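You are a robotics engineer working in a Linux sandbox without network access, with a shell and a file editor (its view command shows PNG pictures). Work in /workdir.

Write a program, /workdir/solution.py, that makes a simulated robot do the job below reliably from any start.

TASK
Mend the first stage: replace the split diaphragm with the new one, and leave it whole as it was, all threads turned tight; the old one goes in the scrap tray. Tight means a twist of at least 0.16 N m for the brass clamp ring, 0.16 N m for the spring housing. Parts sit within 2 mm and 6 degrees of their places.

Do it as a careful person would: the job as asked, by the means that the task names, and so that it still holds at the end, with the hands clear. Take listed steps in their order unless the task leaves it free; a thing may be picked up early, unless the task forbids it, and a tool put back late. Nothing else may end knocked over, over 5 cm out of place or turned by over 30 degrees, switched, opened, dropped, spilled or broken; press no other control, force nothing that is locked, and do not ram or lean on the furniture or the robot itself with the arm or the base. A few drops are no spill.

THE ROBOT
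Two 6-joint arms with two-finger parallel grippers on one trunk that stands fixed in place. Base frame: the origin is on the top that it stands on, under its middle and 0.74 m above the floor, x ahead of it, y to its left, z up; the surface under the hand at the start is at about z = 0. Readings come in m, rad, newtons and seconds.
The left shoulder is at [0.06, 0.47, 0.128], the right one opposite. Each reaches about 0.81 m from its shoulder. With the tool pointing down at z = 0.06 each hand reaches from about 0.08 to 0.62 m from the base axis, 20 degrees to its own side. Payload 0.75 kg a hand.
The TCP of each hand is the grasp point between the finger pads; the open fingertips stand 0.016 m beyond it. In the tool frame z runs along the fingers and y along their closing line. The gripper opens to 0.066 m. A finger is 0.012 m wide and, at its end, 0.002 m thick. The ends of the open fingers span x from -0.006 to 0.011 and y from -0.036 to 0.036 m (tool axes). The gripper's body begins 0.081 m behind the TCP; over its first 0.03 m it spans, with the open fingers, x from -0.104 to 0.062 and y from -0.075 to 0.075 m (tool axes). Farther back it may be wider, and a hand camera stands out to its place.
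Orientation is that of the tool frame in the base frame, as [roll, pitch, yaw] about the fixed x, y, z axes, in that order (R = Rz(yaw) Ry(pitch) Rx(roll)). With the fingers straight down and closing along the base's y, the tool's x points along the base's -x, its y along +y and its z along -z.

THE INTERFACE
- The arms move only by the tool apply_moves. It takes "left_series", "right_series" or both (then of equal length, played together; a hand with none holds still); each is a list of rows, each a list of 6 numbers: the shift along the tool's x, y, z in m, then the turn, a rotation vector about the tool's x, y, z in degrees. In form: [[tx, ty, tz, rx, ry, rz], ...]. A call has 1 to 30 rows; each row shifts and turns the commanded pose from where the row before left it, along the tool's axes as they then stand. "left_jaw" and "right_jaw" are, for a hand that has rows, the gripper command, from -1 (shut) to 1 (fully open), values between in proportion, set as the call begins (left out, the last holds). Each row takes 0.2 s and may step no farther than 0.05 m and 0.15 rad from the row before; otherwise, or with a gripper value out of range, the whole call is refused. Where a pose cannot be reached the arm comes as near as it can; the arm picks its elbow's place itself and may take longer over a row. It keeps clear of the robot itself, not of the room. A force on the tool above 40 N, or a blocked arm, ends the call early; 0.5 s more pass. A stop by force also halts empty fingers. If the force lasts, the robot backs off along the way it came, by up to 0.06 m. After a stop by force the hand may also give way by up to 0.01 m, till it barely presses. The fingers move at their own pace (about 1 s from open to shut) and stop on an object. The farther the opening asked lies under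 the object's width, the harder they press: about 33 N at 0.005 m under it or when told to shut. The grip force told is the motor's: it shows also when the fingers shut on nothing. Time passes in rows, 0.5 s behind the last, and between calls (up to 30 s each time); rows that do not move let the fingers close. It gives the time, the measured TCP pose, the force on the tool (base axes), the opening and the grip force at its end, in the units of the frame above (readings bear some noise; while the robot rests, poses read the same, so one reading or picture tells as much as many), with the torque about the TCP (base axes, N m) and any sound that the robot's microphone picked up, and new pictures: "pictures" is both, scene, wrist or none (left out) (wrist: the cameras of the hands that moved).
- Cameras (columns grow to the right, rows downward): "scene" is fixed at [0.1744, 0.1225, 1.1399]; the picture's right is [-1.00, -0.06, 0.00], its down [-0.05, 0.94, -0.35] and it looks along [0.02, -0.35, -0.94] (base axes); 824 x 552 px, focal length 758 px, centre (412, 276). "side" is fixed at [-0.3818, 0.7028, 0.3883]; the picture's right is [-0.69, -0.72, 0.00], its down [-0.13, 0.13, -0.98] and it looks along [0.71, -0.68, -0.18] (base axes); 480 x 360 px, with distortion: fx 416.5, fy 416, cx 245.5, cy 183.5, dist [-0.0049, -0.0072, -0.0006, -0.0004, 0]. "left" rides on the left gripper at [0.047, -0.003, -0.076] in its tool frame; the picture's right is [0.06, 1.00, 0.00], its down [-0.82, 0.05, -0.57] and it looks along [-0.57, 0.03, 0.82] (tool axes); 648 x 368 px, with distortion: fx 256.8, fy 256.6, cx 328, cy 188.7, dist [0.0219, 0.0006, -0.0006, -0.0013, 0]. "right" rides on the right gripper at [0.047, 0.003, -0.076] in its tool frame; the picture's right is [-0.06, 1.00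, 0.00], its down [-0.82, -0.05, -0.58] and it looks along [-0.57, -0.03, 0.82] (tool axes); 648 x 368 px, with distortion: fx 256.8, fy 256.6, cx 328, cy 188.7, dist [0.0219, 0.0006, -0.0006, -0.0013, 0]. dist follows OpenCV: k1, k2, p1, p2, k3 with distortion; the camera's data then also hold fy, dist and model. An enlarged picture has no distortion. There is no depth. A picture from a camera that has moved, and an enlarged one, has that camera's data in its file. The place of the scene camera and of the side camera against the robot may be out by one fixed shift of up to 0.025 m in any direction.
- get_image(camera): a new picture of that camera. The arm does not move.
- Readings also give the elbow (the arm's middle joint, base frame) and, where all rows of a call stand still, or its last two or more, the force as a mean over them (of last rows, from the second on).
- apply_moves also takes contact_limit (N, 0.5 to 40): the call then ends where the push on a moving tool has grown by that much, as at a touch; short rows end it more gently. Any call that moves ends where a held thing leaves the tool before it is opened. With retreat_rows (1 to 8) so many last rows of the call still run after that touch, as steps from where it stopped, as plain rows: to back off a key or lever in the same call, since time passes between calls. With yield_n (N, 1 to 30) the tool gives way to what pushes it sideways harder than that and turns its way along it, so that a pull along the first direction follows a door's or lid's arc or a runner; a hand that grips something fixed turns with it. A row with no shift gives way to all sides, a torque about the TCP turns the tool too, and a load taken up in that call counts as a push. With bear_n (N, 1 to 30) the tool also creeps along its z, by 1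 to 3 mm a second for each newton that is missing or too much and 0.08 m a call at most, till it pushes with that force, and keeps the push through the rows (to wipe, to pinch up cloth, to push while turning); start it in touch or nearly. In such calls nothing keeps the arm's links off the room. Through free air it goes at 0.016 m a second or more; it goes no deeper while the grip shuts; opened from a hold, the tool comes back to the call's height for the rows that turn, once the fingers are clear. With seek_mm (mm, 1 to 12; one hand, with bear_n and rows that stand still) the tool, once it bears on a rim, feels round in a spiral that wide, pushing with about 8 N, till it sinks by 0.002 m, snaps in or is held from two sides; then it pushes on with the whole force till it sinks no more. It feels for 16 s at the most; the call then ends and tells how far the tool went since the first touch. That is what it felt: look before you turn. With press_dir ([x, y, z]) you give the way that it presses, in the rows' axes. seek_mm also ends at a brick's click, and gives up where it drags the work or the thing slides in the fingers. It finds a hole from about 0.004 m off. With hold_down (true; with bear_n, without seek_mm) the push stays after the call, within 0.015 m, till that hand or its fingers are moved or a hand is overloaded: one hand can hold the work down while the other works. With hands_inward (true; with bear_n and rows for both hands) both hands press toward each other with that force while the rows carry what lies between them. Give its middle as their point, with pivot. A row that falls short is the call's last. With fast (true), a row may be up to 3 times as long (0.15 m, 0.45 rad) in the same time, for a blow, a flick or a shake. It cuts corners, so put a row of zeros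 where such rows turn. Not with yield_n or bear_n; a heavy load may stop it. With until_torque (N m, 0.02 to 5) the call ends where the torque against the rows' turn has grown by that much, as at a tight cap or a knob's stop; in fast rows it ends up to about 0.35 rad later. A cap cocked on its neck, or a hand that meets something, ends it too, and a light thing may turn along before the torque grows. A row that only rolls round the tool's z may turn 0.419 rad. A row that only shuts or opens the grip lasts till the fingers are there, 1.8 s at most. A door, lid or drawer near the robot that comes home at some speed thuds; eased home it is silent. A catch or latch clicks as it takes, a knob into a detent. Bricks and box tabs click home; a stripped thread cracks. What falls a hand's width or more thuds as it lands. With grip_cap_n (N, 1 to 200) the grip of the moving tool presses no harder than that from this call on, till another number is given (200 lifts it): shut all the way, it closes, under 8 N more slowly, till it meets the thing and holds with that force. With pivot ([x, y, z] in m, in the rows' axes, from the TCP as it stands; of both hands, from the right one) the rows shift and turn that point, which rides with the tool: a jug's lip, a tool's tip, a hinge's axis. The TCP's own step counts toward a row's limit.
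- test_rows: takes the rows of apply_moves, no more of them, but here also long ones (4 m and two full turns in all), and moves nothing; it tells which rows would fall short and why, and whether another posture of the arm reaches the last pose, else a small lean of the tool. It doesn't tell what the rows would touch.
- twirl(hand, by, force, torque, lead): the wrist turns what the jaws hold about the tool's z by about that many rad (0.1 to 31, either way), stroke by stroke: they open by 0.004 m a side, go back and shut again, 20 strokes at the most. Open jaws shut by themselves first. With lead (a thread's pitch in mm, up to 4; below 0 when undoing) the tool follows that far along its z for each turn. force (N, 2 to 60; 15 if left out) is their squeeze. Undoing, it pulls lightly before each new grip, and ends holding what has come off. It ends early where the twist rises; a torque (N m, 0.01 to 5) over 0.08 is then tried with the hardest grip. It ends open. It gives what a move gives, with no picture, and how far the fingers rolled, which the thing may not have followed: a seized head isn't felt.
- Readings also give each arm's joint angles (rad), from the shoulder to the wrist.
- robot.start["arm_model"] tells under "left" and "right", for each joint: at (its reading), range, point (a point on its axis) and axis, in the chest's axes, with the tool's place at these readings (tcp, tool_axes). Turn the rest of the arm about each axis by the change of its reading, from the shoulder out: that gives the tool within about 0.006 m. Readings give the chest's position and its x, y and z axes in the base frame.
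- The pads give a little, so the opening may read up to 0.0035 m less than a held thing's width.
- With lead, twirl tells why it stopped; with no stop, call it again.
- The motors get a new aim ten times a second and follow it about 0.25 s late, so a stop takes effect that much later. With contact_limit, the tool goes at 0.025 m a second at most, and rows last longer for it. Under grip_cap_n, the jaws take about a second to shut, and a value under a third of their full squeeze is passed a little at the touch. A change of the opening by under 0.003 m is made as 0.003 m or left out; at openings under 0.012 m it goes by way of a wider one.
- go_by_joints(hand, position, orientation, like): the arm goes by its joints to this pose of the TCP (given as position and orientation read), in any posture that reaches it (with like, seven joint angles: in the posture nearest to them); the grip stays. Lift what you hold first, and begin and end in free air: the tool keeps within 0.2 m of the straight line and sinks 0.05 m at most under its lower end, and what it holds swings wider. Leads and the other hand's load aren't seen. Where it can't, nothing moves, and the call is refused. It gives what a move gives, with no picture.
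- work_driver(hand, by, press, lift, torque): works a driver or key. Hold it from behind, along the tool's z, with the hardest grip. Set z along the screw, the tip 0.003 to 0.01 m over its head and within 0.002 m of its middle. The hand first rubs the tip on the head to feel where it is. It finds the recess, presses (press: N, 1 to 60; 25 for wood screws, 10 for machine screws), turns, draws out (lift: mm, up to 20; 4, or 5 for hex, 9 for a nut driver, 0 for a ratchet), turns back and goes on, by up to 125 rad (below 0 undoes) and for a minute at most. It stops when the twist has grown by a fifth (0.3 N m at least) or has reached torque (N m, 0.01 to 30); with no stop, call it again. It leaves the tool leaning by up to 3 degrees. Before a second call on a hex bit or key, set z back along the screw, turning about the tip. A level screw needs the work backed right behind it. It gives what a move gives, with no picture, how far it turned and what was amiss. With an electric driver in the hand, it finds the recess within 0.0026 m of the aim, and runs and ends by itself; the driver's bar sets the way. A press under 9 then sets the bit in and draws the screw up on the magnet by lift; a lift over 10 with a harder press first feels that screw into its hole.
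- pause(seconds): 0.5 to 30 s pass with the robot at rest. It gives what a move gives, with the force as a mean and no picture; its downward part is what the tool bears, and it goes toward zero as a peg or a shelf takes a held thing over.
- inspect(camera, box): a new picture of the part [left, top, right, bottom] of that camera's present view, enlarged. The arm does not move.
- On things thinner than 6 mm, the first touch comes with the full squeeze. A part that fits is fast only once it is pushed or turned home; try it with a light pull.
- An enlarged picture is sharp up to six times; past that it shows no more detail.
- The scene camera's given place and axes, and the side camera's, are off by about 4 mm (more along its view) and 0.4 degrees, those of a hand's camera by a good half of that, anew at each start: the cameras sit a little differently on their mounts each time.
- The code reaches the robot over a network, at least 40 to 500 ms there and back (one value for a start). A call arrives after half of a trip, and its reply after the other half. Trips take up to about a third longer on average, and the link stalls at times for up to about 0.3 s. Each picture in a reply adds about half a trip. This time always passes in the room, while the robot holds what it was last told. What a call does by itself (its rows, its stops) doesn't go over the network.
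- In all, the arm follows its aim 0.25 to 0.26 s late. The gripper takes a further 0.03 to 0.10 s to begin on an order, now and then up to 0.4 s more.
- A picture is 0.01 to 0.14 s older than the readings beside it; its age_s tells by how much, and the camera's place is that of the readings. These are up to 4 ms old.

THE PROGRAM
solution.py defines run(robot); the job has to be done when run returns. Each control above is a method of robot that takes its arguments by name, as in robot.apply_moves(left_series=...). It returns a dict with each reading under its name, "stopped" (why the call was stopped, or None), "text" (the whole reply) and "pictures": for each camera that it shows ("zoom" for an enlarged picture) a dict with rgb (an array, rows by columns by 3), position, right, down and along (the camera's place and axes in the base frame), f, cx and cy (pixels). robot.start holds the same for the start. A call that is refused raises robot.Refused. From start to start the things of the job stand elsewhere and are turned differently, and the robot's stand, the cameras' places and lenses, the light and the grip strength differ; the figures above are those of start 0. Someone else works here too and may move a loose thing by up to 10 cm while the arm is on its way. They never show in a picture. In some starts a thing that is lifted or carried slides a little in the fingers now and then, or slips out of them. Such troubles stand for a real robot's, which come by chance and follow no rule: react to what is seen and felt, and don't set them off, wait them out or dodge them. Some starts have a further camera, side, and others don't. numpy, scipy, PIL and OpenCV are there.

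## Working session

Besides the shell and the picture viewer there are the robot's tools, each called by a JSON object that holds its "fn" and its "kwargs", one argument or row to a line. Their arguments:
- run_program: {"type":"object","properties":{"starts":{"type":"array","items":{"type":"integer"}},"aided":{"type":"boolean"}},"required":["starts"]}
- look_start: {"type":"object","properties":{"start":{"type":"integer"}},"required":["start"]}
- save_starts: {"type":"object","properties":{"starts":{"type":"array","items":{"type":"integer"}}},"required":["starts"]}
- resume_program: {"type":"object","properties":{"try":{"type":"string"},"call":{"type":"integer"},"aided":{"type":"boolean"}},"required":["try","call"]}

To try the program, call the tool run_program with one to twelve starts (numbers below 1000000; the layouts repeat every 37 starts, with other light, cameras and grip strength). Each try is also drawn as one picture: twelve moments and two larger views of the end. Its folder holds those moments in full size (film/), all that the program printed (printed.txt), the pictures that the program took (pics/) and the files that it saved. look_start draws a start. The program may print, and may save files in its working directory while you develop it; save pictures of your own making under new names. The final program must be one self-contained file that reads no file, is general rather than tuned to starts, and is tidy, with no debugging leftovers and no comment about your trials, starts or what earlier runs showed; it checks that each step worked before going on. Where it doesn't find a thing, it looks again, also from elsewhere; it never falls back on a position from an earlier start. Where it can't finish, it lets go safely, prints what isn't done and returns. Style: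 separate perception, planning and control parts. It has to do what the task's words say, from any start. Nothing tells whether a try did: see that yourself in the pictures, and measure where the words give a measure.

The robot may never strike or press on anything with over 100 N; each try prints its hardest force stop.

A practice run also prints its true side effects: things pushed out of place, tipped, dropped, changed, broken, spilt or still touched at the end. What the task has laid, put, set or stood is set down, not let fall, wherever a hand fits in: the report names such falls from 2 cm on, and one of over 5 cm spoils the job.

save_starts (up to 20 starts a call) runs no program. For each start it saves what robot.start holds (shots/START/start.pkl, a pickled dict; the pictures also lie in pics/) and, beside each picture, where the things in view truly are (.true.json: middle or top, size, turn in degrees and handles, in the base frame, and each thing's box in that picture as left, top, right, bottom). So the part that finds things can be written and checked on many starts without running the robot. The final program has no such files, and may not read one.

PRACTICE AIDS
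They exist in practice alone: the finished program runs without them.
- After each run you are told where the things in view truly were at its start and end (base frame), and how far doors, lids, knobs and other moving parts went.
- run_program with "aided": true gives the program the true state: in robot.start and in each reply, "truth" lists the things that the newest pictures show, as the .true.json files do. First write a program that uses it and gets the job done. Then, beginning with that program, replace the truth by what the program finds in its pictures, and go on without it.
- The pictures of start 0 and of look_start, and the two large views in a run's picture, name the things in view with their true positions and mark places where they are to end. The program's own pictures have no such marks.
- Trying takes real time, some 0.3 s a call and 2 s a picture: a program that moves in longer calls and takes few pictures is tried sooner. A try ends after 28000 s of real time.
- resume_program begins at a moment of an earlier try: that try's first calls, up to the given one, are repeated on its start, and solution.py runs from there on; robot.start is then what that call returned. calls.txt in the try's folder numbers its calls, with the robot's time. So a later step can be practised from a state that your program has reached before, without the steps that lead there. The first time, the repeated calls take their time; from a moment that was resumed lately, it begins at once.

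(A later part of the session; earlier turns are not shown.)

{"fn": "run_program", "kwargs": {
  "starts": [30,31,32,33,34,35,36,301,412,523,634,745],
  "aided": false
}}

```text
start 30: the program ran to its end; ended at 743 s after 546 calls; force stops 1, the hardest at 40 N; side effects: none; picture: runs/059_start30/film.png
truly, at the start (base frame, m): first stage body middle [0.282, -0.308, 0.045], turned -82.0 degrees; new diaphragm middle [0.316, -0.526, 0.023], turned -83.0 degrees; spring housing middle [0.282, -0.308, 0.108], turned -82.0 degrees; reducer scrap top [0.313, -0.125, 0.004], turned -109.0 degrees; first stage leaflet middle [0.482, -0.427, 0.133], turned -89.0 degrees; orange towel middle [0.247, 0.31, 0.019], its own corners [[0.218, 0.262, 0.003], [0.162, 0.346, 0.003], [0.197, 0.359, 0.04], [0.371, 0.226, 0.003]], 36% lying open; scrap tray middle [0.313, -0.125, 0.011], turned -109.0 degrees; new part board middle [0.312, -0.526, 0.009], turned -83.0 degrees
truly, at the end (base frame, m): first stage body middle [0.278, -0.306, 0.045], turned -79.0 degrees; new diaphragm middle [0.279, -0.306, 0.091], turned 43.0 degrees; spring housing middle [0.278, -0.306, 0.108], turned 150.0 degrees; split diaphragm middle [0.302, -0.123, 0.01], turned -26.0 degrees; reducer scrap top [0.314, -0.125, 0.004], turned -109.0 degrees; first stage leaflet middle [0.482, -0.427, 0.133], turned -89.0 degrees; scrap tray middle [0.314, -0.125, 0.011], turned -109.0 degrees; new part board middle [0.312, -0.527, 0.009], turned -83.0 degrees; orange towel middle [0.247, 0.31, 0.019], its own corners [[0.218, 0.262, 0.003], [0.162, 0.346, 0.003], [0.197, 0.359, 0.04], [0.371, 0.226, 0.003]], 36% lying open
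The clamp ring is tight, at a twist of 0.39 N m.
Trying to fit the spring pad: the arm stopped: stopped in row 9 (right hand): the force on the tool passed its limit at 40 N (the readings are from after the stop); the commanded pose is now the measured one.
Trying to fit the spring pad: it was not to be made out between the fingers.
The spring housing is tight, at a twist of 0.35 N m.
The first stage is mended.

start 31: the program ran to its end; ended at 759 s after 480 calls; force stops 0; side effects: none; picture: runs/059_start31/film.png
truly, at the start (base frame, m): first stage body middle [0.285, -0.323, 0.045], turned -103.0 degrees; new diaphragm middle [0.311, -0.526, 0.023], turned -81.0 degrees; spring housing middle [0.285, -0.323, 0.108], turned -103.0 degrees; reducer scrap top [0.306, -0.148, 0.004], turned -84.0 degrees; orange towel middle [0.247, 0.31, 0.019], its own corners [[0.218, 0.262, 0.003], [0.162, 0.346, 0.003], [0.197, 0.359, 0.04], [0.371, 0.226, 0.003]], 36% lying open; new part board middle [0.307, -0.526, 0.009], turned -81.0 degrees; first stage leaflet middle [0.512, -0.238, 0.133], turned -102.0 degrees
truly, at the end (base frame, m): first stage body middle [0.285, -0.323, 0.045], turned -103.0 degrees; new diaphragm middle [0.285, -0.323, 0.091], turned 42.0 degrees; spring housing middle [0.285, -0.323, 0.108], turned -51.0 degrees; split diaphragm middle [0.293, -0.146, 0.01], turned -47.0 degrees; reducer scrap top [0.307, -0.148, 0.004], turned -84.0 degrees; first stage leaflet middle [0.512, -0.238, 0.133], turned -102.0 degrees; scrap tray middle [0.307, -0.148, 0.011], turned -84.0 degrees; new part board middle [0.307, -0.526, 0.009], turned -81.0 degrees; orange towel middle [0.247, 0.31, 0.019], its own corners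 [[0.218, 0.262, 0.003], [0.162, 0.346, 0.003], [0.197, 0.359, 0.04], [0.371, 0.226, 0.003]], 36% lying open
Trying to take off the spring housing: it slipped out of the fingers.
The clamp ring is tight, at a twist of 0.48 N m.
The spring housing is tight, at a twist of 0.35 N m.
The first stage is mended.

start 32: the program ran to its end; ended at 672 s after 494 calls; force stops 0; side effects: none; picture: runs/059_start32/film.png
truly, at the start (base frame, m): first stage body middle [0.293, -0.324, 0.045], turned -84.0 degrees; new diaphragm middle [0.283, -0.495, 0.023], turned -76.0 degrees; spring housing middle [0.293, -0.324, 0.108], turned -84.0 degrees; reducer scrap top [0.305, -0.142, 0.004], turned -94.0 degrees; new part board middle [0.279, -0.496, 0.009], turned -76.0 degrees; first stage leaflet middle [0.501, -0.337, 0.133], turned -84.0 degrees; orange towel middle [0.247, 0.31, 0.019], its own corners [[0.218, 0.262, 0.003], [0.162, 0.346, 0.003], [0.197, 0.359, 0.04], [0.371, 0.226, 0.003]], 36% lying open; teal swim shirt middle [0.287, -0.829, 0.032], its own corners (two of the hem, then the upper outer ends) [[0.366, -0.824, 0.001], [0.294, -0.833, 0.001], [0.238, -0.731, 0.001], [0.342, -0.906, 0.001]], the middle of its top edge [0.203, -0.807, 0.005], 21% lying open
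truly, at the end (base frame, m): first stage body middle [0.293, -0.324, 0.045], turned -84.0 degrees; new diaphragm middle [0.294, -0.324, 0.091], turned 48.0 degrees; spring housing middle [0.293, -0.324, 0.108], turned 151.0 degrees; split diaphragm middle [0.295, -0.14, 0.01], turned -29.0 degrees; reducer scrap top [0.306, -0.142, 0.004], turned -94.0 degrees; first stage leaflet middle [0.501, -0.337, 0.133], turned -84.0 degrees; new part board middle [0.278, -0.496, 0.009], turned -76.0 degrees; scrap tray middle [0.306, -0.142, 0.011], turned -94.0 degrees; orange towel middle [0.247, 0.31, 0.019], its own corners [[0.218, 0.262, 0.003], [0.162, 0.346, 0.003], [0.197, 0.359, 0.04], [0.371, 0.226, 0.003]], 36% lying open
The clamp ring is tight, at a twist of 0.39 N m.
The spring housing is tight, at a twist of 0.46 N m.
The first stage is mended.

start 33: the program ran to its end; ended at 201 s after 174 calls; force stops 4, the hardest at 45 N; side effects: reducer housing is still touched; picture: runs/059_start33/film.png
truly, at the start (base frame, m): first stage body middle [0.263, -0.338, 0.045], turned -76.0 degrees; new diaphragm middle [0.268, -0.513, 0.023], turned -105.0 degrees; spring housing middle [0.263, -0.338, 0.108], turned -76.0 degrees; reducer scrap top [0.305, -0.124, 0.004], turned -97.0 degrees; first stage leaflet middle [0.511, -0.327, 0.133], turned -81.0 degrees; new part board middle [0.264, -0.512, 0.009], turned -105.0 degrees; orange towel middle [0.248, 0.31, 0.019], its own corners [[0.218, 0.262, 0.003], [0.162, 0.346, 0.003], [0.197, 0.359, 0.04], [0.371, 0.225, 0.003]], 36% lying open; scrap tray middle [0.305, -0.124, 0.011], turned -97.0 degrees
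truly, at the end (base frame, m): first stage body middle [0.259, -0.337, 0.045], turned -73.0 degrees; new diaphragm middle [0.268, -0.513, 0.023], turned -105.0 degrees; red spring guide middle [0.259, -0.337, 0.131], turned -73.0 degrees; brass clamp ring middle [0.259, -0.337, 0.091], turned -73.0 degrees; spring housing middle [0.325, -0.022, 0.15], turned 118.0 degrees; reducer scrap top [0.305, -0.124, 0.004], turned -97.0 degrees; scrap tray middle [0.305, -0.124, 0.011], turned -97.0 degrees; orange towel middle [0.248, 0.31, 0.019], its own corners [[0.218, 0.262, 0.003], [0.162, 0.346, 0.003], [0.197, 0.359, 0.04], [0.371, 0.225, 0.003]], 36% lying open; first stage leaflet middle [0.511, -0.327, 0.133], turned -81.0 degrees
Trying to take off the spring housing: it slipped out of the fingers.
Trying to take off the spring housing: a pose is out of the arm's reach.
Trying to take off the spring housing: the arm stopped: stopped in row 17 (right hand): the force on the tool passed its limit at 45 N (the readings are from after the stop); the commanded pose is now the measured one.
Trying to take off the spring housing: the arm stopped: stopped in row 7 (right hand): the force on the tool passed its limit at 44 N (the readings are from after the stop); the commanded pose is now the measured one.
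Trying to take off the spring housing: the arm stopped: stopped in row 7 (right hand): the force on the tool passed its limit at 44 N (the readings are from after the stop); the commanded pose is now the measured one.
Trying to take off the spring housing: the arm stopped: stopped in row 7 (right hand): the force on the tool passed its limit at 44 N (the readings are from after the stop); the commanded pose is now the measured one.
Trying to draw the hand back: a pose is out of the arm's reach.
Trying to draw the hand back: a pose is out of the arm's reach.
Trying to draw the hand back: a pose is out of the arm's reach.
Trying to draw the hand back: a pose is out of the arm's reach.
Trying to draw the hand back: a pose is out of the arm's reach.
Trying to draw the hand back: a pose is out of the arm's reach.
Not done: take off the spring housing; take off the spring with its guide; take off the spring pad; take off the clamp ring; take off the thrust ring; put the split diaphragm in the scrap tray; fit the new diaphragm; fit the thrust ring; fit the clamp ring; fit the spring pad; fit the spring with its guide; fit the spring housing.

start 34: the program ran to its end; ended at 183 s after 152 calls; force stops 0; side effects: none; picture: runs/059_start34/film.png
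truly, at the start (base frame, m): first stage body middle [0.262, -0.306, 0.045], turned -85.0 degrees; new diaphragm middle [0.319, -0.521, 0.023], turned -109.0 degrees; spring housing middle [0.262, -0.306, 0.108], turned -85.0 degrees; reducer scrap top [0.307, -0.111, 0.004], turned -98.0 degrees; first stage leaflet middle [0.499, -0.339, 0.133], turned -88.0 degrees; orange towel middle [0.247, 0.31, 0.019], its own corners [[0.218, 0.262, 0.003], [0.162, 0.346, 0.003], [0.197, 0.359, 0.04], [0.371, 0.226, 0.003]], 36% lying open; new part board middle [0.315, -0.52, 0.009], turned -109.0 degrees; scrap tray middle [0.307, -0.111, 0.011], turned -98.0 degrees
truly, at the end (base frame, m): first stage body middle [0.262, -0.306, 0.045], turned -85.0 degrees; new diaphragm middle [0.319, -0.521, 0.023], turned -109.0 degrees; spring housing middle [0.262, -0.306, 0.108], turned -85.0 degrees; reducer scrap top [0.307, -0.111, 0.004], turned -98.0 degrees; scrap tray middle [0.307, -0.111, 0.011], turned -98.0 degrees; first stage leaflet middle [0.499, -0.339, 0.133], turned -88.0 degrees; orange towel middle [0.247, 0.31, 0.019], its own corners [[0.218, 0.262, 0.003], [0.162, 0.346, 0.003], [0.197, 0.359, 0.04], [0.371, 0.226, 0.003]], 36% lying open
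Trying to find the first stage and the scrap tray: there is no room to put the parts down.
Trying to find the first stage and the scrap tray: there is no room to put the parts down.
Trying to find the first stage and the scrap tray: there is no room to put the parts down.
Trying to find the first stage and the scrap tray: there is no room to put the parts down.
Trying to find the first stage and the scrap tray: there is no room to put the parts down.
Trying to find the first stage and the scrap tray: there is no room to put the parts down.
Not done: find the first stage and the scrap tray; take off the spring housing; take off the spring with its guide; take off the spring pad; take off the clamp ring; take off the thrust ring; put the split diaphragm in the scrap tray; fit the new diaphragm; fit the thrust ring; fit the clamp ring; fit the spring pad; fit the spring with its guide; fit the spring housing.

start 35: the program ran to its end; ended at 674 s after 477 calls; force stops 0; side effects: none; picture: runs/059_start35/film.png
truly, at the start (base frame, m): first stage body middle [0.268, -0.324, 0.045], turned -71.0 degrees; new diaphragm middle [0.283, -0.5, 0.023], turned -89.0 degrees; spring housing middle [0.268, -0.324, 0.108], turned -71.0 degrees; reducer scrap top [0.311, -0.124, 0.004], turned -101.0 degrees; first stage leaflet middle [0.509, -0.386, 0.133], turned -98.0 degrees; new part board middle [0.279, -0.5, 0.009], turned -89.0 degrees; orange towel middle [0.247, 0.31, 0.019], its own corners [[0.218, 0.262, 0.003], [0.162, 0.346, 0.003], [0.197, 0.359, 0.04], [0.371, 0.226, 0.003]], 36% lying open; scrap tray middle [0.311, -0.124, 0.011], turned -101.0 degrees
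truly, at the end (base frame, m): first stage body middle [0.267, -0.323, 0.045], turned -71.0 degrees; new diaphragm middle [0.267, -0.323, 0.091], turned 34.0 degrees; spring housing middle [0.267, -0.323, 0.108], turned 166.0 degrees; split diaphragm middle [0.296, -0.122, 0.01], turned -15.0 degrees; reducer scrap top [0.311, -0.124, 0.004], turned -101.0 degrees; first stage leaflet middle [0.509, -0.386, 0.133], turned -98.0 degrees; new part board middle [0.279, -0.5, 0.009], turned -89.0 degrees; scrap tray middle [0.311, -0.124, 0.011], turned -101.0 degrees; orange towel middle [0.247, 0.31, 0.019], its own corners [[0.218, 0.262, 0.003], [0.162, 0.346, 0.003], [0.197, 0.359, 0.04], [0.371, 0.226, 0.003]], 36% lying open
The clamp ring is tight, at a twist of 0.36 N m.
The spring housing is tight, at a twist of 0.52 N m.
The first stage is mended.

start 36: the program ran to its end; ended at 852 s after 485 calls; force stops 0; side effects: none; picture: runs/059_start36/film.png
truly, at the start (base frame, m): first stage body middle [0.281, -0.34, 0.045], turned -97.0 degrees; new diaphragm middle [0.276, -0.521, 0.023], turned -88.0 degrees; spring housing middle [0.281, -0.34, 0.108], turned -97.0 degrees; reducer scrap top [0.311, -0.134, 0.004], turned -85.0 degrees; new part board middle [0.272, -0.521, 0.009], turned -88.0 degrees; first stage leaflet middle [0.513, -0.34, 0.133], turned -87.0 degrees; orange towel middle [0.248, 0.31, 0.019], its own corners [[0.218, 0.262, 0.003], [0.162, 0.346, 0.003], [0.197, 0.359, 0.04], [0.371, 0.225, 0.003]], 36% lying open; scrap tray middle [0.311, -0.134, 0.011], turned -85.0 degrees
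truly, at the end (base frame, m): first stage body middle [0.28, -0.339, 0.045], turned -96.0 degrees; new diaphragm middle [0.28, -0.34, 0.091], turned 33.0 degrees; spring housing middle [0.28, -0.339, 0.108], turned 142.0 degrees; split diaphragm middle [0.298, -0.133, 0.01], turned -38.0 degrees; reducer scrap top [0.311, -0.134, 0.004], turned -85.0 degrees; first stage leaflet middle [0.513, -0.34, 0.133], turned -87.0 degrees; new part board middle [0.271, -0.521, 0.009], turned -88.0 degrees; scrap tray middle [0.311, -0.134, 0.011], turned -85.0 degrees; orange towel middle [0.248, 0.31, 0.019], its own corners [[0.218, 0.262, 0.003], [0.162, 0.346, 0.003], [0.197, 0.359, 0.04], [0.371, 0.225, 0.003]], 36% lying open
The clamp ring is tight, at a twist of 0.42 N m.
The spring housing is tight, at a twist of 0.42 N m.
The first stage is mended.

start 301: the program ran to its end; ended at 797 s after 469 calls; force stops 0; side effects: none; picture: runs/059_start301/film.png
truly, at the start (base frame, m): first stage body middle [0.283, -0.334, 0.045], turned -102.0 degrees; new diaphragm middle [0.271, -0.535, 0.023], turned -109.0 degrees; spring housing middle [0.283, -0.334, 0.108], turned -102.0 degrees; reducer scrap top [0.32, -0.135, 0.004], turned -82.0 degrees; first stage leaflet middle [0.493, -0.335, 0.133], turned -91.0 degrees; orange towel middle [0.247, 0.31, 0.019], its own corners [[0.218, 0.262, 0.003], [0.162, 0.346, 0.003], [0.197, 0.359, 0.04], [0.371, 0.226, 0.003]], 36% lying open; new part board middle [0.268, -0.534, 0.009], turned -109.0 degrees; scrap tray middle [0.32, -0.135, 0.011], turned -82.0 degrees
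truly, at the end (base frame, m): first stage body middle [0.283, -0.334, 0.045], turned -102.0 degrees; new diaphragm middle [0.284, -0.334, 0.091], turned 11.0 degrees; spring housing middle [0.283, -0.334, 0.108], turned 135.0 degrees; split diaphragm middle [0.309, -0.136, 0.01], turned -42.0 degrees; reducer scrap top [0.32, -0.134, 0.004], turned -82.0 degrees; first stage leaflet middle [0.493, -0.335, 0.133], turned -91.0 degrees; scrap tray middle [0.32, -0.134, 0.011], turned -82.0 degrees; new part board middle [0.268, -0.534, 0.009], turned -109.0 degrees; orange towel middle [0.247, 0.31, 0.019], its own corners [[0.218, 0.262, 0.003], [0.162, 0.346, 0.003], [0.197, 0.359, 0.04], [0.371, 0.226, 0.003]], 36% lying open
The clamp ring is tight, at a twist of 0.43 N m.
The spring housing is tight, at a twist of 0.41 N m.
The first stage is mended.

start 412: the program ran to its end; ended at 713 s after 495 calls; force stops 0; side effects: none; picture: runs/059_start412/film.png
truly, at the start (base frame, m): first stage body middle [0.283, -0.334, 0.045], turned -102.0 degrees; new diaphragm middle [0.271, -0.535, 0.023], turned -109.0 degrees; spring housing middle [0.283, -0.334, 0.108], turned -102.0 degrees; reducer scrap top [0.32, -0.135, 0.004], turned -82.0 degrees; first stage leaflet middle [0.493, -0.336, 0.133], turned -91.0 degrees; orange towel middle [0.248, 0.31, 0.019], its own corners [[0.218, 0.262, 0.003], [0.162, 0.346, 0.003], [0.197, 0.359, 0.04], [0.371, 0.225, 0.003]], 36% lying open; scrap tray middle [0.32, -0.135, 0.011], turned -82.0 degrees; new part board middle [0.267, -0.534, 0.009], turned -109.0 degrees
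truly, at the end (base frame, m): first stage body middle [0.283, -0.334, 0.045], turned -102.0 degrees; new diaphragm middle [0.283, -0.334, 0.091], turned 8.0 degrees; spring housing middle [0.283, -0.334, 0.108], turned 136.0 degrees; split diaphragm middle [0.305, -0.138, 0.01], turned -41.0 degrees; reducer scrap top [0.32, -0.134, 0.004], turned -82.0 degrees; first stage leaflet middle [0.493, -0.336, 0.133], turned -91.0 degrees; scrap tray middle [0.32, -0.134, 0.011], turned -82.0 degrees; new part board middle [0.267, -0.534, 0.009], turned -109.0 degrees; orange towel middle [0.248, 0.31, 0.019], its own corners [[0.218, 0.262, 0.003], [0.162, 0.346, 0.003], [0.197, 0.359, 0.04], [0.371, 0.225, 0.003]], 36% lying open
The clamp ring is tight, at a twist of 0.36 N m.
The spring housing is tight, at a twist of 0.57 N m.
The first stage is mended.

start 523: the program ran to its end; ended at 744 s after 497 calls; force stops 0; side effects: none; picture: runs/059_start523/film.png
truly, at the start (base frame, m): first stage body middle [0.283, -0.334, 0.045], turned -102.0 degrees; new diaphragm middle [0.271, -0.535, 0.023], turned -109.0 degrees; spring housing middle [0.283, -0.334, 0.108], turned -102.0 degrees; reducer scrap top [0.32, -0.135, 0.004], turned -82.0 degrees; first stage leaflet middle [0.493, -0.335, 0.133], turned -91.0 degrees; new part board middle [0.268, -0.534, 0.009], turned -109.0 degrees; orange towel middle [0.247, 0.31, 0.019], its own corners [[0.218, 0.262, 0.003], [0.162, 0.346, 0.003], [0.197, 0.359, 0.04], [0.371, 0.226, 0.003]], 36% lying open; scrap tray middle [0.32, -0.135, 0.011], turned -82.0 degrees
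truly, at the end (base frame, m): first stage body middle [0.283, -0.334, 0.045], turned -102.0 degrees; new diaphragm middle [0.283, -0.334, 0.091], turned 12.0 degrees; spring housing middle [0.283, -0.334, 0.108], turned 134.0 degrees; split diaphragm middle [0.306, -0.135, 0.01], turned -42.0 degrees; reducer scrap top [0.319, -0.135, 0.004], turned -82.0 degrees; first stage leaflet middle [0.493, -0.335, 0.133], turned -91.0 degrees; scrap tray middle [0.319, -0.135, 0.011], turned -82.0 degrees; new part board middle [0.268, -0.534, 0.009], turned -109.0 degrees; orange towel middle [0.247, 0.31, 0.019], its own corners [[0.218, 0.262, 0.003], [0.162, 0.346, 0.003], [0.197, 0.359, 0.04], [0.371, 0.226, 0.003]], 36% lying open
The clamp ring is tight, at a twist of 0.47 N m.
Trying to fit the spring pad: it first had to be stood where the upright hand can take it.
The spring housing is tight, at a twist of 0.53 N m.
The first stage is mended.

start 634: the program ran to its end; ended at 758 s after 480 calls; force stops 0; side effects: none; picture: runs/059_start634/film.png
truly, at the start (base frame, m): first stage body middle [0.283, -0.334, 0.045], turned -102.0 degrees; new diaphragm middle [0.271, -0.535, 0.023], turned -109.0 degrees; spring housing middle [0.283, -0.334, 0.108], turned -102.0 degrees; reducer scrap top [0.32, -0.135, 0.004], turned -82.0 degrees; first stage leaflet middle [0.493, -0.335, 0.133], turned -91.0 degrees; new part board middle [0.268, -0.534, 0.009], turned -109.0 degrees; orange towel middle [0.247, 0.31, 0.019], its own corners [[0.218, 0.262, 0.003], [0.162, 0.346, 0.003], [0.197, 0.359, 0.04], [0.371, 0.226, 0.003]], 36% lying open; scrap tray middle [0.32, -0.135, 0.011], turned -82.0 degrees
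truly, at the end (base frame, m): first stage body middle [0.283, -0.334, 0.045], turned -102.0 degrees; new diaphragm middle [0.283, -0.334, 0.091], turned 11.0 degrees; spring housing middle [0.283, -0.334, 0.108], turned 134.0 degrees; split diaphragm middle [0.306, -0.131, 0.01], turned -43.0 degrees; reducer scrap top [0.319, -0.135, 0.004], turned -82.0 degrees; first stage leaflet middle [0.493, -0.335, 0.133], turned -91.0 degrees; new part board middle [0.268, -0.534, 0.009], turned -109.0 degrees; scrap tray middle [0.319, -0.135, 0.011], turned -82.0 degrees; orange towel middle [0.247, 0.31, 0.019], its own corners [[0.218, 0.262, 0.003], [0.162, 0.346, 0.003], [0.197, 0.359, 0.04], [0.371, 0.226, 0.003]], 36% lying open
The clamp ring is tight, at a twist of 0.40 N m.
The spring housing is tight, at a twist of 0.49 N m.
The first stage is mended.

start 745: the program ran to its end; ended at 684 s after 479 calls; force stops 0; side effects: none; picture: runs/059_start745/film.png
truly, at the start (base frame, m): first stage body middle [0.283, -0.334, 0.045], turned -102.0 degrees; new diaphragm middle [0.271, -0.535, 0.023], turned -109.0 degrees; spring housing middle [0.283, -0.334, 0.108], turned -102.0 degrees; reducer scrap top [0.32, -0.135, 0.004], turned -82.0 degrees; first stage leaflet middle [0.493, -0.335, 0.133], turned -91.0 degrees; orange towel middle [0.247, 0.31, 0.019], its own corners [[0.218, 0.262, 0.003], [0.162, 0.346, 0.003], [0.197, 0.359, 0.04], [0.371, 0.226, 0.003]], 36% lying open; new part board middle [0.268, -0.534, 0.009], turned -109.0 degrees; scrap tray middle [0.32, -0.135, 0.011], turned -82.0 degrees
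truly, at the end (base frame, m): first stage body middle [0.283, -0.333, 0.045], turned -101.0 degrees; new diaphragm middle [0.283, -0.333, 0.091], turned 11.0 degrees; spring housing middle [0.283, -0.333, 0.108], turned 138.0 degrees; split diaphragm middle [0.307, -0.134, 0.01], turned -41.0 degrees; reducer scrap top [0.32, -0.134, 0.004], turned -82.0 degrees; first stage leaflet middle [0.493, -0.335, 0.133], turned -91.0 degrees; scrap tray middle [0.32, -0.134, 0.011], turned -82.0 degrees; new part board middle [0.267, -0.534, 0.009], turned -109.0 degrees; orange towel middle [0.247, 0.31, 0.019], its own corners [[0.218, 0.262, 0.003], [0.162, 0.346, 0.003], [0.197, 0.359, 0.04], [0.371, 0.226, 0.003]], 36% lying open
The clamp ring is tight, at a twist of 0.42 N m.
The spring housing is tight, at a twist of 0.40 N m.
The first stage is mended.
```

View /workdir/runs/059_start33/film.png

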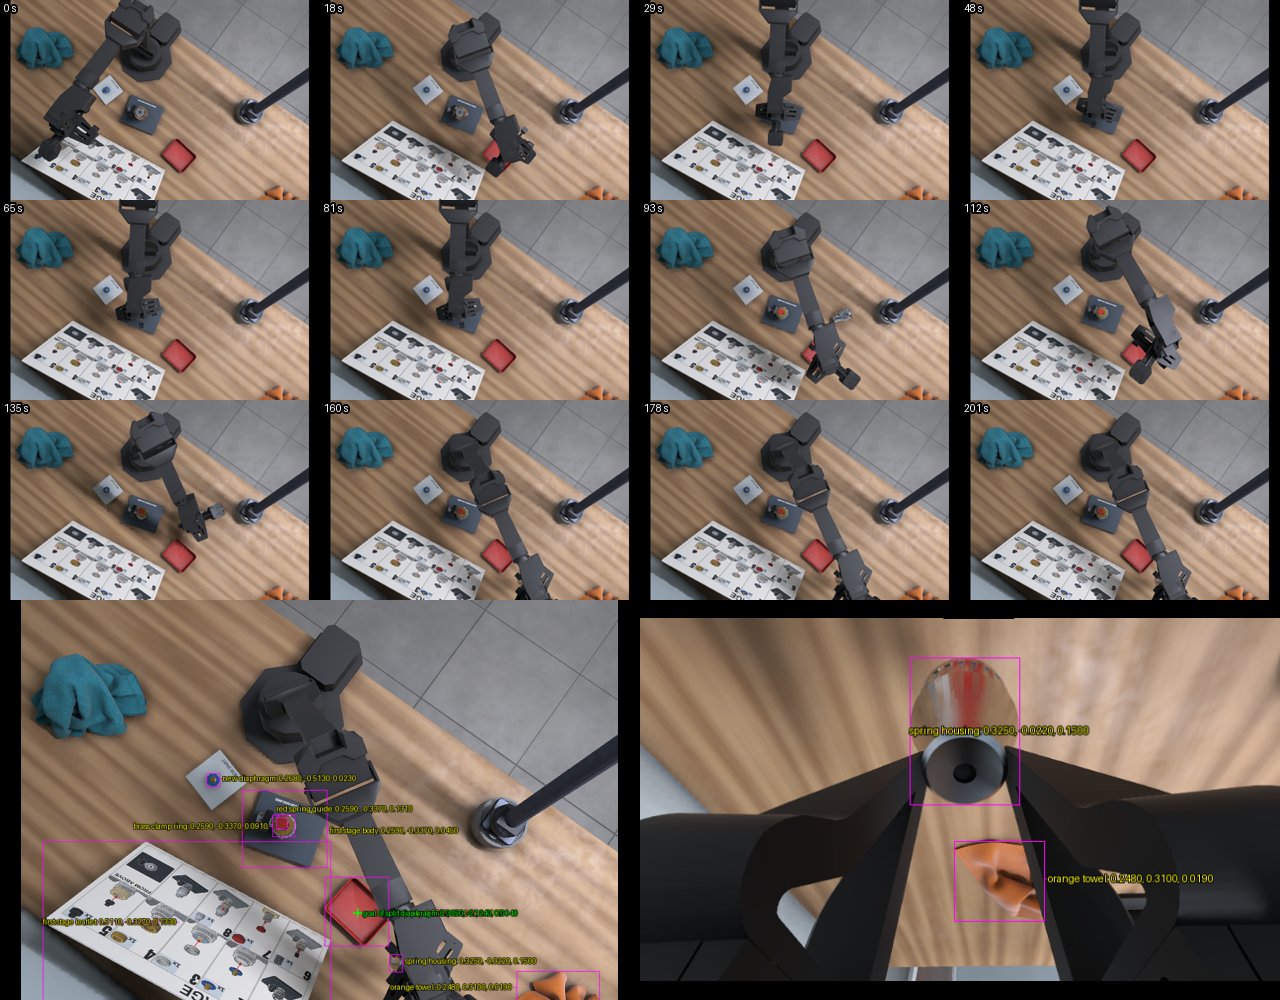

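```bash
cd /workdir; ls runs/059_start33 runs/059_start33/pics | head -80; cat runs/059_start33/calls.txt | cut -c1-220 | tail -110
```

```text
runs/059_start33:
calls.txt
film
film.png
pics
printed.txt
solution.py

runs/059_start33/pics:
000_left.json
000_left.png
000_right.json
000_right.png
000_scene.json
000_scene.png
000_side.json
000_side.png
002_right.json
002_right.png
003_zoom.json
003_zoom.png
006_zoom.json
006_zoom.png
008_zoom.json
008_zoom.png
011_zoom.json
011_zoom.png
013_zoom.json
013_zoom.png
017_right.json
017_right.png
053_zoom.json
053_zoom.png
054_zoom.json
054_zoom.png
066_zoom.json
066_zoom.png
073_zoom.json
073_zoom.png
081_zoom.json
081_zoom.png
089_zoom.json
089_zoom.png
108_zoom.json
108_zoom.png
111_right.json
111_right.png
114_zoom.json
114_zoom.png
115_zoom.json
115_zoom.png
116_zoom.json
116_zoom.png
117_zoom.json
117_zoom.png
119_zoom.json
119_zoom.png
120_zoom.json
120_zoom.png
122_zoom.json
122_zoom.png
123_zoom.json
123_zoom.png
124_zoom.json
124_zoom.png
125_zoom.json
125_zoom.png
126_zoom.json
126_zoom.png
129_zoom.json
129_zoom.png
130_zoom.json
130_zoom.png
131_zoom.json
131_zoom.png
132_zoom.json
132_zoom.png
134_zoom.json
134_zoom.png
135_zoom.json
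65 54.4 s apply_moves
66 55.9 s apply_moves
67 59.8 s apply_moves
68 61.1 s apply_moves
69 64.9 s apply_moves
70 65.0 s inspect
71 66.5 s apply_moves
72 70.4 s apply_moves
73 71.7 s apply_moves
74 75.5 s apply_moves
75 76.8 s apply_moves
76 76.9 s inspect
77 78.1 s apply_moves
78 79.3 s apply_moves
79 80.6 s apply_moves
80 84.4 s apply_moves
81 85.7 s apply_moves
82 87.5 s apply_moves
83 89.3 s apply_moves
84 93.0 s apply_moves
85 93.8 s apply_moves
86 95.1 s apply_moves
87 95.9 s apply_moves
88 97.0 s apply_moves
89 97.1 s test_rows
90 99.5 s apply_moves
91 99.8 s inspect
92 101.4 s apply_moves
93 104.7 s apply_moves
94 104.8 s get_image
95 106.1 s apply_moves
96 106.2 s inspect
97 108.0 s inspect
98 108.3 s inspect
99 108.7 s inspect
100 110.7 s apply_moves
101 110.8 s inspect
102 112.1 s inspect
103 113.4 s inspect
104 114.7 s inspect
105 116.0 s inspect
106 116.4 s inspect
107 116.7 s inspect
108 119.5 s apply_moves
109 119.6 s inspect
110 121.9 s inspect
111 122.2 s inspect
112 122.5 s inspect
113 124.2 s apply_moves
114 124.3 s inspect
115 126.3 s inspect
116 127.6 s inspect
117 127.9 s inspect
118 128.2 s inspect
119 128.6 s test_rows
120 132.6 s apply_moves
121 132.7 s inspect
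122 134.6 s apply_moves
123 135.9 s apply_moves
124 137.3 s apply_moves
125 138.4 s apply_moves
126 140.2 s apply_moves
127 141.0 s apply_moves
128 142.6 s apply_moves
129 145.5 s apply_moves
130 146.8 s apply_moves
131 147.7 s apply_moves
132 149.9 s apply_moves
133 150.7 s apply_moves
134 151.7 s apply_moves
135 155.8 s apply_moves
136 156.7 s apply_moves
137 157.5 s apply_moves
138 159.9 s apply_moves
139 162.1 s apply_moves
140 162.9 s apply_moves
141 163.7 s apply_moves
142 166.1 s apply_moves
143 168.3 s apply_moves
144 169.1 s apply_moves
145 169.9 s apply_moves
146 172.3 s apply_moves
147 174.5 s apply_moves
148 175.3 s apply_moves
149 176.1 s apply_moves
150 178.5 s apply_moves
151 179.3 s apply_moves
152 180.3 s apply_moves
153 181.2 s apply_moves
154 182.2 s apply_moves
155 183.0 s apply_moves
156 184.0 s apply_moves
157 184.9 s apply_moves
158 185.9 s apply_moves
159 186.7 s apply_moves
160 187.7 s apply_moves
161 188.6 s apply_moves
162 189.7 s apply_moves
163 190.5 s apply_moves
164 191.5 s apply_moves
165 192.3 s apply_moves
166 193.3 s apply_moves
167 194.1 s apply_moves
168 195.2 s apply_moves
169 196.0 s apply_moves
170 197.0 s apply_moves
171 197.8 s apply_moves
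172 198.8 s apply_moves
173 199.7 s apply_moves
174 200.7 s apply_moves
```

```bash
cd /workdir && cat mk.sh e20.py src/z_dev.py; cat sub.py; cat mont.py; cat runs/059_start34/calls.txt | head -45 | tr '\n' ';'
```

```text
#!/bin/bash
# mk.sh eNN.py [runs/xxx/state_NNN.pkl]
cat src/[a-e]_*.py src/z_dev.py $1 > solution.py
if [ -n "$2" ]; then python3 -c "
import base64,zlib,sys
print('STATE=%r'%base64.b64encode(zlib.compress(open('$2','rb').read())).decode())" >> solution.py; fi
python3 -c "import ast;ast.parse(open('solution.py').read())"
def main(r):
    job=Job(r); r.job=job; go_on(job,0)


import pickle, contextlib, traceback, base64, zlib, sys, io
np.set_printoptions(precision=3, suppress=True, linewidth=200)
STATE=None
PARTS={p.name:p for p in [OLD_DIAPHRAGM,NEW_DIAPHRAGM]+UPPER_PARTS}
NAMES={'split diaphragm':['split diaphragm'],'new diaphragm':['new diaphragm'],'thrust ring':['white thrust ring'],'clamp ring':['brass clamp ring'],'spring pad':['black spring pad'],'spring with its guide':['main spring','red spring guide'],'spring housing':['spring housing']}
def chain_names():
    f=sys._getframe(2); out=[]
    while f:
        n=f.f_code.co_name
        if n in('main','go_on','run','attempt'): break
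        if not n.startswith(('_','<')) and n not in('g','shift','wrapped','turn_part'): out.append(n)
        f=f.f_back
    return '.'.join(out[::-1][-3:])
class Log:
    def __init__(self, robot):
        self._r=robot; self.start=robot.start; self.Refused=robot.Refused; self.log=[('start',{},self._strip(robot.start))]; self.n=0; self.truth={}; self._tr(robot.start); self.job=None; self.pending=None; self.fits=[]
    def _tr(self,r):
        for t in r.get('truth',[]) or []:
            o=self.truth.get(t['name']); self.truth[t['name']]=t
            if o and 'centre' in t and t['name'] not in sum(NAMES.values(),[]) and (norm(np.array(o['centre'])-t['centre'])>0.0025 or abs(o.get('yaw',0)-t.get('yaw',0))>3): print(f"!! #{self.n} MOVED {t['name']} {o['centre']} {o.get('yaw')} -> {t['centre']} {t.get('yaw')}")
    def _strip(self,r):
        d={k:v for k,v in r.items() if k!='pictures'}
        d['pictures']={c:{k:v for k,v in p.items() if k!='rgb'} for c,p in (r.get('pictures') or {}).items()}
        return d
    def __getattr__(self,name):
        f=getattr(self._r,name)
        def g(**k):
            r=f(**k); self.n+=1; self._tr(r)
            d=self._strip(r); d['by']=chain_names()
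            if self.job is not None: d['rig']=self.job.arm.rig.errors.copy()
            self.log.append((name,k,d))
            for c,p in (r.get('pictures') or {}).items(): cv2.imwrite(f'c{self.n:03d}_{c}.png',p['rgb'][:,:,::-1])
            if name=='apply_moves' and self.job is not None:
                a=self.job.arm; a._note(r); tell(self.job,d['by'])
            return r
        return g
    def save(self): pickle.dump(self.log,open('log.pkl','wb')); pickle.dump(self.fits,open('fits.pkl','wb'))
def extra(r):
    return ' | '.join(l for l in r['text'].split('\n') if not l.startswith(('left_','right_','chest','time_s','right joints','truth')))[:300]
def tell(job,tag):
    a=job.arm; r=a.reading; rv=np.degrees(turn_vector(a.axes@pointing_down(a.yaw).T)); point=job.point if job.held else (0,0,FINGERTIP)
    print(f"#{a.robot.n} {tag} t={r['time_s']:.0f} {'p' if job.held else 'tips'}={(a.where(point)*1e3).round(1)} tilt={rv[:2].round(1)} j6={a.joints[5]:.2f} F={[round(f) for f in r['right_contact_force']]} Tz={r['right_torque'][2]} w={r['right_gripper_width']*1e3:.1f} {extra(r)}")
def truth_of(r,names):
    now={t['name']:t for t in r.log[-1][2].get('truth',[])}
    return ' ; '.join(f"{n.split()[0]} {[round(v*1e3) for v in now[n]['centre'][:2]+now[n]['foot_top_z'][:1]]} y{now[n]['yaw']:.0f} t{now[n]['tilt']}" for n in names if n in now)
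LOG=None
def spy(name,show):
    f=globals()[name]
    def wrapped(*a,**k):
        out=f(*a,**k); show(out,*a,**k); return out
    globals()[name]=wrapped
def show_fit(f,view,shape,guess,**k):
    fr=sys._getframe(2); part=None
    while fr and part is None: part=fr.f_locals.get('part'); fr=fr.f_back
    by=chain_names()
    LOG.fits.append(dict(n=LOG.n,part=part.name,by=by,guess=guess,k={a:b for a,b in k.items() if a!='others'},place=f.place,tilt=f.tilt,share=f.share,holder=LOG.job.bench.holder,stack=[p.name for p in LOG.job.bench.stack]))
    print(f"  #{LOG.n} fit {by} {part.name[:12]} d={((f.place-guess)*1e3).round(1)} at {(f.place*1e3).round(1)} tilt={np.degrees(f.tilt).round(1)} share={f.share:.2f} | {truth_of(LOG,NAMES[part.name]+['first stage body'])}")
spy('fit_shape',show_fit)
spy('follow_holder',lambda o,*a,**k: print(f'  #{LOG.n} holder {(o[0][:2]*1e3).round(1)} {o[0][2]:.3f} n={o[1]}'))
spy('calibrate',lambda o,rig,*a,**k: print(f'  #{LOG.n} calibrate {(o[0][:2]*1e3).round(1)} share={o[1]:.2f} {(rig.errors*1e3).round(1)}'))
spy('spot_outline',lambda o,*a,**k: print(f'  #{LOG.n} outline {[p.round(3).tolist() for p in o]} | '+truth_of(LOG,['scrap tray','first stage body','spring housing'])))
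spy('spot_blue_disc',lambda o,*a,**k: print(f'  #{LOG.n} blue {o}'))
class Pk(pickle.Pickler):
    def persistent_id(self,o): return o.name if isinstance(o,Part) else None
class Un(pickle.Unpickler):
    def persistent_load(self,n): return PARTS[n]
def MARK(job,what,**k):
    a=job.arm; r=a.robot
    d=dict(job={n:v for n,v in vars(job).items() if n not in('arm','bench')},bench=vars(job.bench),arm={n:v for n,v in vars(a).items() if n not in('robot','chain','rig')},errors=a.rig.errors,start=r.log[0][2],n=r.n,stage=job.stage,what=what,k=k,truth=r.truth)
    d['arm']['reading']=r._strip(a.reading)
    with open(f'state_{r.n:03d}.pkl','wb') as f: Pk(f).dump(d)
    print(f'== mark {r.n} {what} stage {job.stage}')
def restore(r):
    d=Un(io.BytesIO(zlib.decompress(base64.b64decode(STATE)))).load()
    s=dict(d['start']); s['pictures']={'right':dict(s['pictures']['right'],rgb=np.zeros((368,648,3),np.uint8))}
    r.start=s; r.log=[('start',{},d['start'])]+[('old',{},{})]*d['n']; r.n=d['n']; r.truth=d['truth']
    job=Job(r); vars(job).update(d['job']); vars(job.bench).update(d['bench']); vars(job.arm).update(d['arm']); job.arm.rig.errors=d['errors']; r.job=job
    return job,d
def go_on(job,first,last=99):
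    for i,(words,action) in enumerate(job.steps()):
        if first<=i<=last:
            job.stage=i; MARK(job,'stage')
            if not job.attempt(words,action): print('GAVE UP',words); MARK(job,'gaveup'); break
    else: print('ALL DONE')
    job.withdraw(); job.arm.robot.get_image(camera='scene')
_recover=Job.recover
def recover(job):
    MARK(job,'trouble'); _recover(job)
Job.recover=recover
spy('spot_standing',lambda o,*a,**k: print(f'  #{LOG.n} standing {[(p*1e3).round().tolist() for p in o]}'))
def run(robot):
    global LOG
    with open('out.txt','w',buffering=1) as f, contextlib.redirect_stdout(f):
        r=LOG=Log(robot)
        try: main(r)
        except Exception:
            traceback.print_exc(file=f)
            with contextlib.suppress(Exception): MARK(r.job,'failed'); r.get_image(camera='right'); print([t for t in r.log[-1][2].get('truth',[]) if t['name'] in sum(NAMES.values(),[])])
        finally: r.save()
def no_long_search():
    _locate=Job.locate
    def locate(job,part):
        _lr=Job.look_round
        def lr(job,near,reach=None): return itertools.islice(_lr(job,near,reach),1)
        Job.look_round=lr
        try: return _locate(job,part)
        except Trouble as t:
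            if 'nowhere' in str(t): raise RuntimeError('nowhere')
            raise
        finally: Job.look_round=_lr
    Job.locate=locate
def sub(path,a,b,cnt=1):
    s=open(path).read(); assert a in s,(path,a); open(path,'w').write(s.replace(a,b,cnt))
def between(path,a,b,new):
    s=open(path).read(); i=s.index(a); j=s.index(b,i+1); open(path,'w').write(s[:i]+new+s[j:])
import sys, cv2, numpy as np
def montage(files, out, cols=4, w=480, labels=None):
    ims=[]
    for i,f in enumerate(files):
        im=cv2.imread(f) if isinstance(f,str) else f
        if im is None: im=np.zeros((300,480,3),np.uint8)
        h=int(im.shape[0]*w/im.shape[1]); im=cv2.resize(im,(w,h),interpolation=cv2.INTER_AREA)
        lab = labels[i] if labels else (f.split('/')[-1][:-4] if isinstance(f,str) else str(i))
        cv2.putText(im,str(lab),(3,14),0,0.45,(0,255,255),1)
        ims.append(im)
    H=max(i.shape[0] for i in ims)
    rows=(len(ims)+cols-1)//cols
    M=np.zeros((rows*H,cols*w,3),np.uint8)
    for i,im in enumerate(ims):
        M[(i//cols)*H:(i//cols)*H+im.shape[0],(i%cols)*w:(i%cols+1)*w]=im
    cv2.imwrite(out,M)
if __name__=='__main__':
    montage(sys.argv[4:],sys.argv[1],int(sys.argv[2]),int(sys.argv[3]))
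1 1.5 s apply_moves;2 1.8 s get_image;3 2.8 s inspect;4 6.0 s apply_moves;5 6.3 s inspect;6 10.6 s apply_moves;7 10.9 s inspect;8 14.0 s apply_moves;9 14.2 s inspect;10 18.2 s apply_moves;11 18.4 s inspect;12 20.5 s apply_moves;13 22.5 s apply_moves;14 22.8 s get_image;15 23.5 s test_rows;16 23.8 s test_rows;17 24.1 s test_rows;18 24.4 s test_rows;19 24.8 s test_rows;20 25.1 s test_rows;21 25.5 s test_rows;22 25.8 s test_rows;23 27.1 s apply_moves;24 28.1 s apply_moves;25 29.2 s apply_moves;26 31.9 s apply_moves;27 32.1 s get_image;28 33.1 s inspect;29 36.2 s apply_moves;30 36.5 s inspect;31 40.9 s apply_moves;32 41.2 s inspect;33 44.4 s apply_moves;34 44.7 s inspect;35 48.2 s apply_moves;36 48.5 s inspect;37 50.3 s apply_moves;38 52.2 s apply_moves;39 52.5 s get_image;40 53.2 s test_rows;41 53.5 s test_rows;42 53.8 s test_rows;43 54.1 s test_rows;44 54.5 s test_rows;45 54.8 s test_rows;
```

View /workdir/runs/059_start30/film.png

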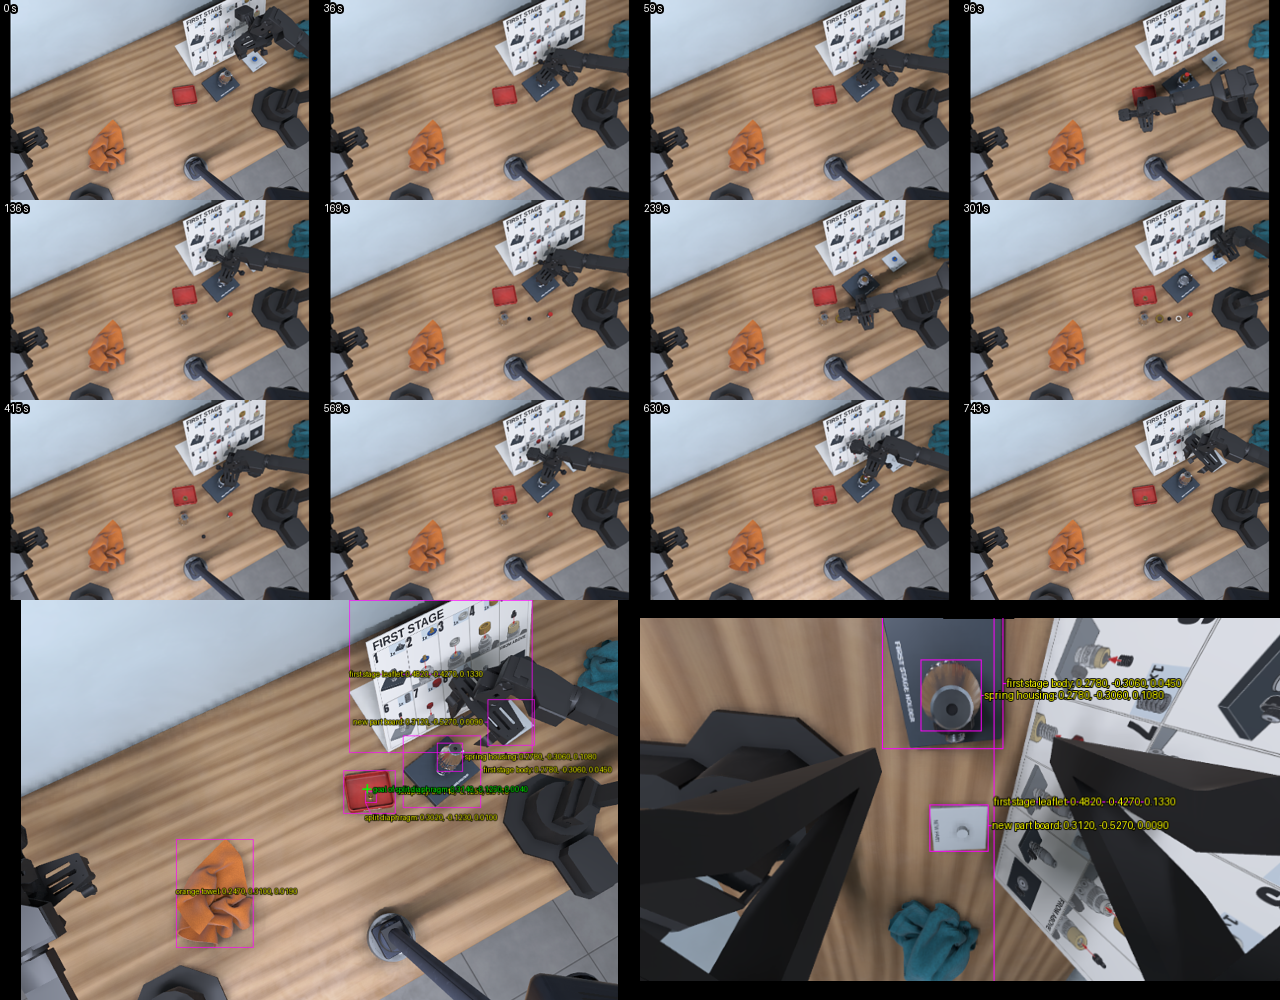

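```bash
cd /workdir
cp solution.py final_v10.py; ./mk.sh e20.py
```

```text
(no output)
```

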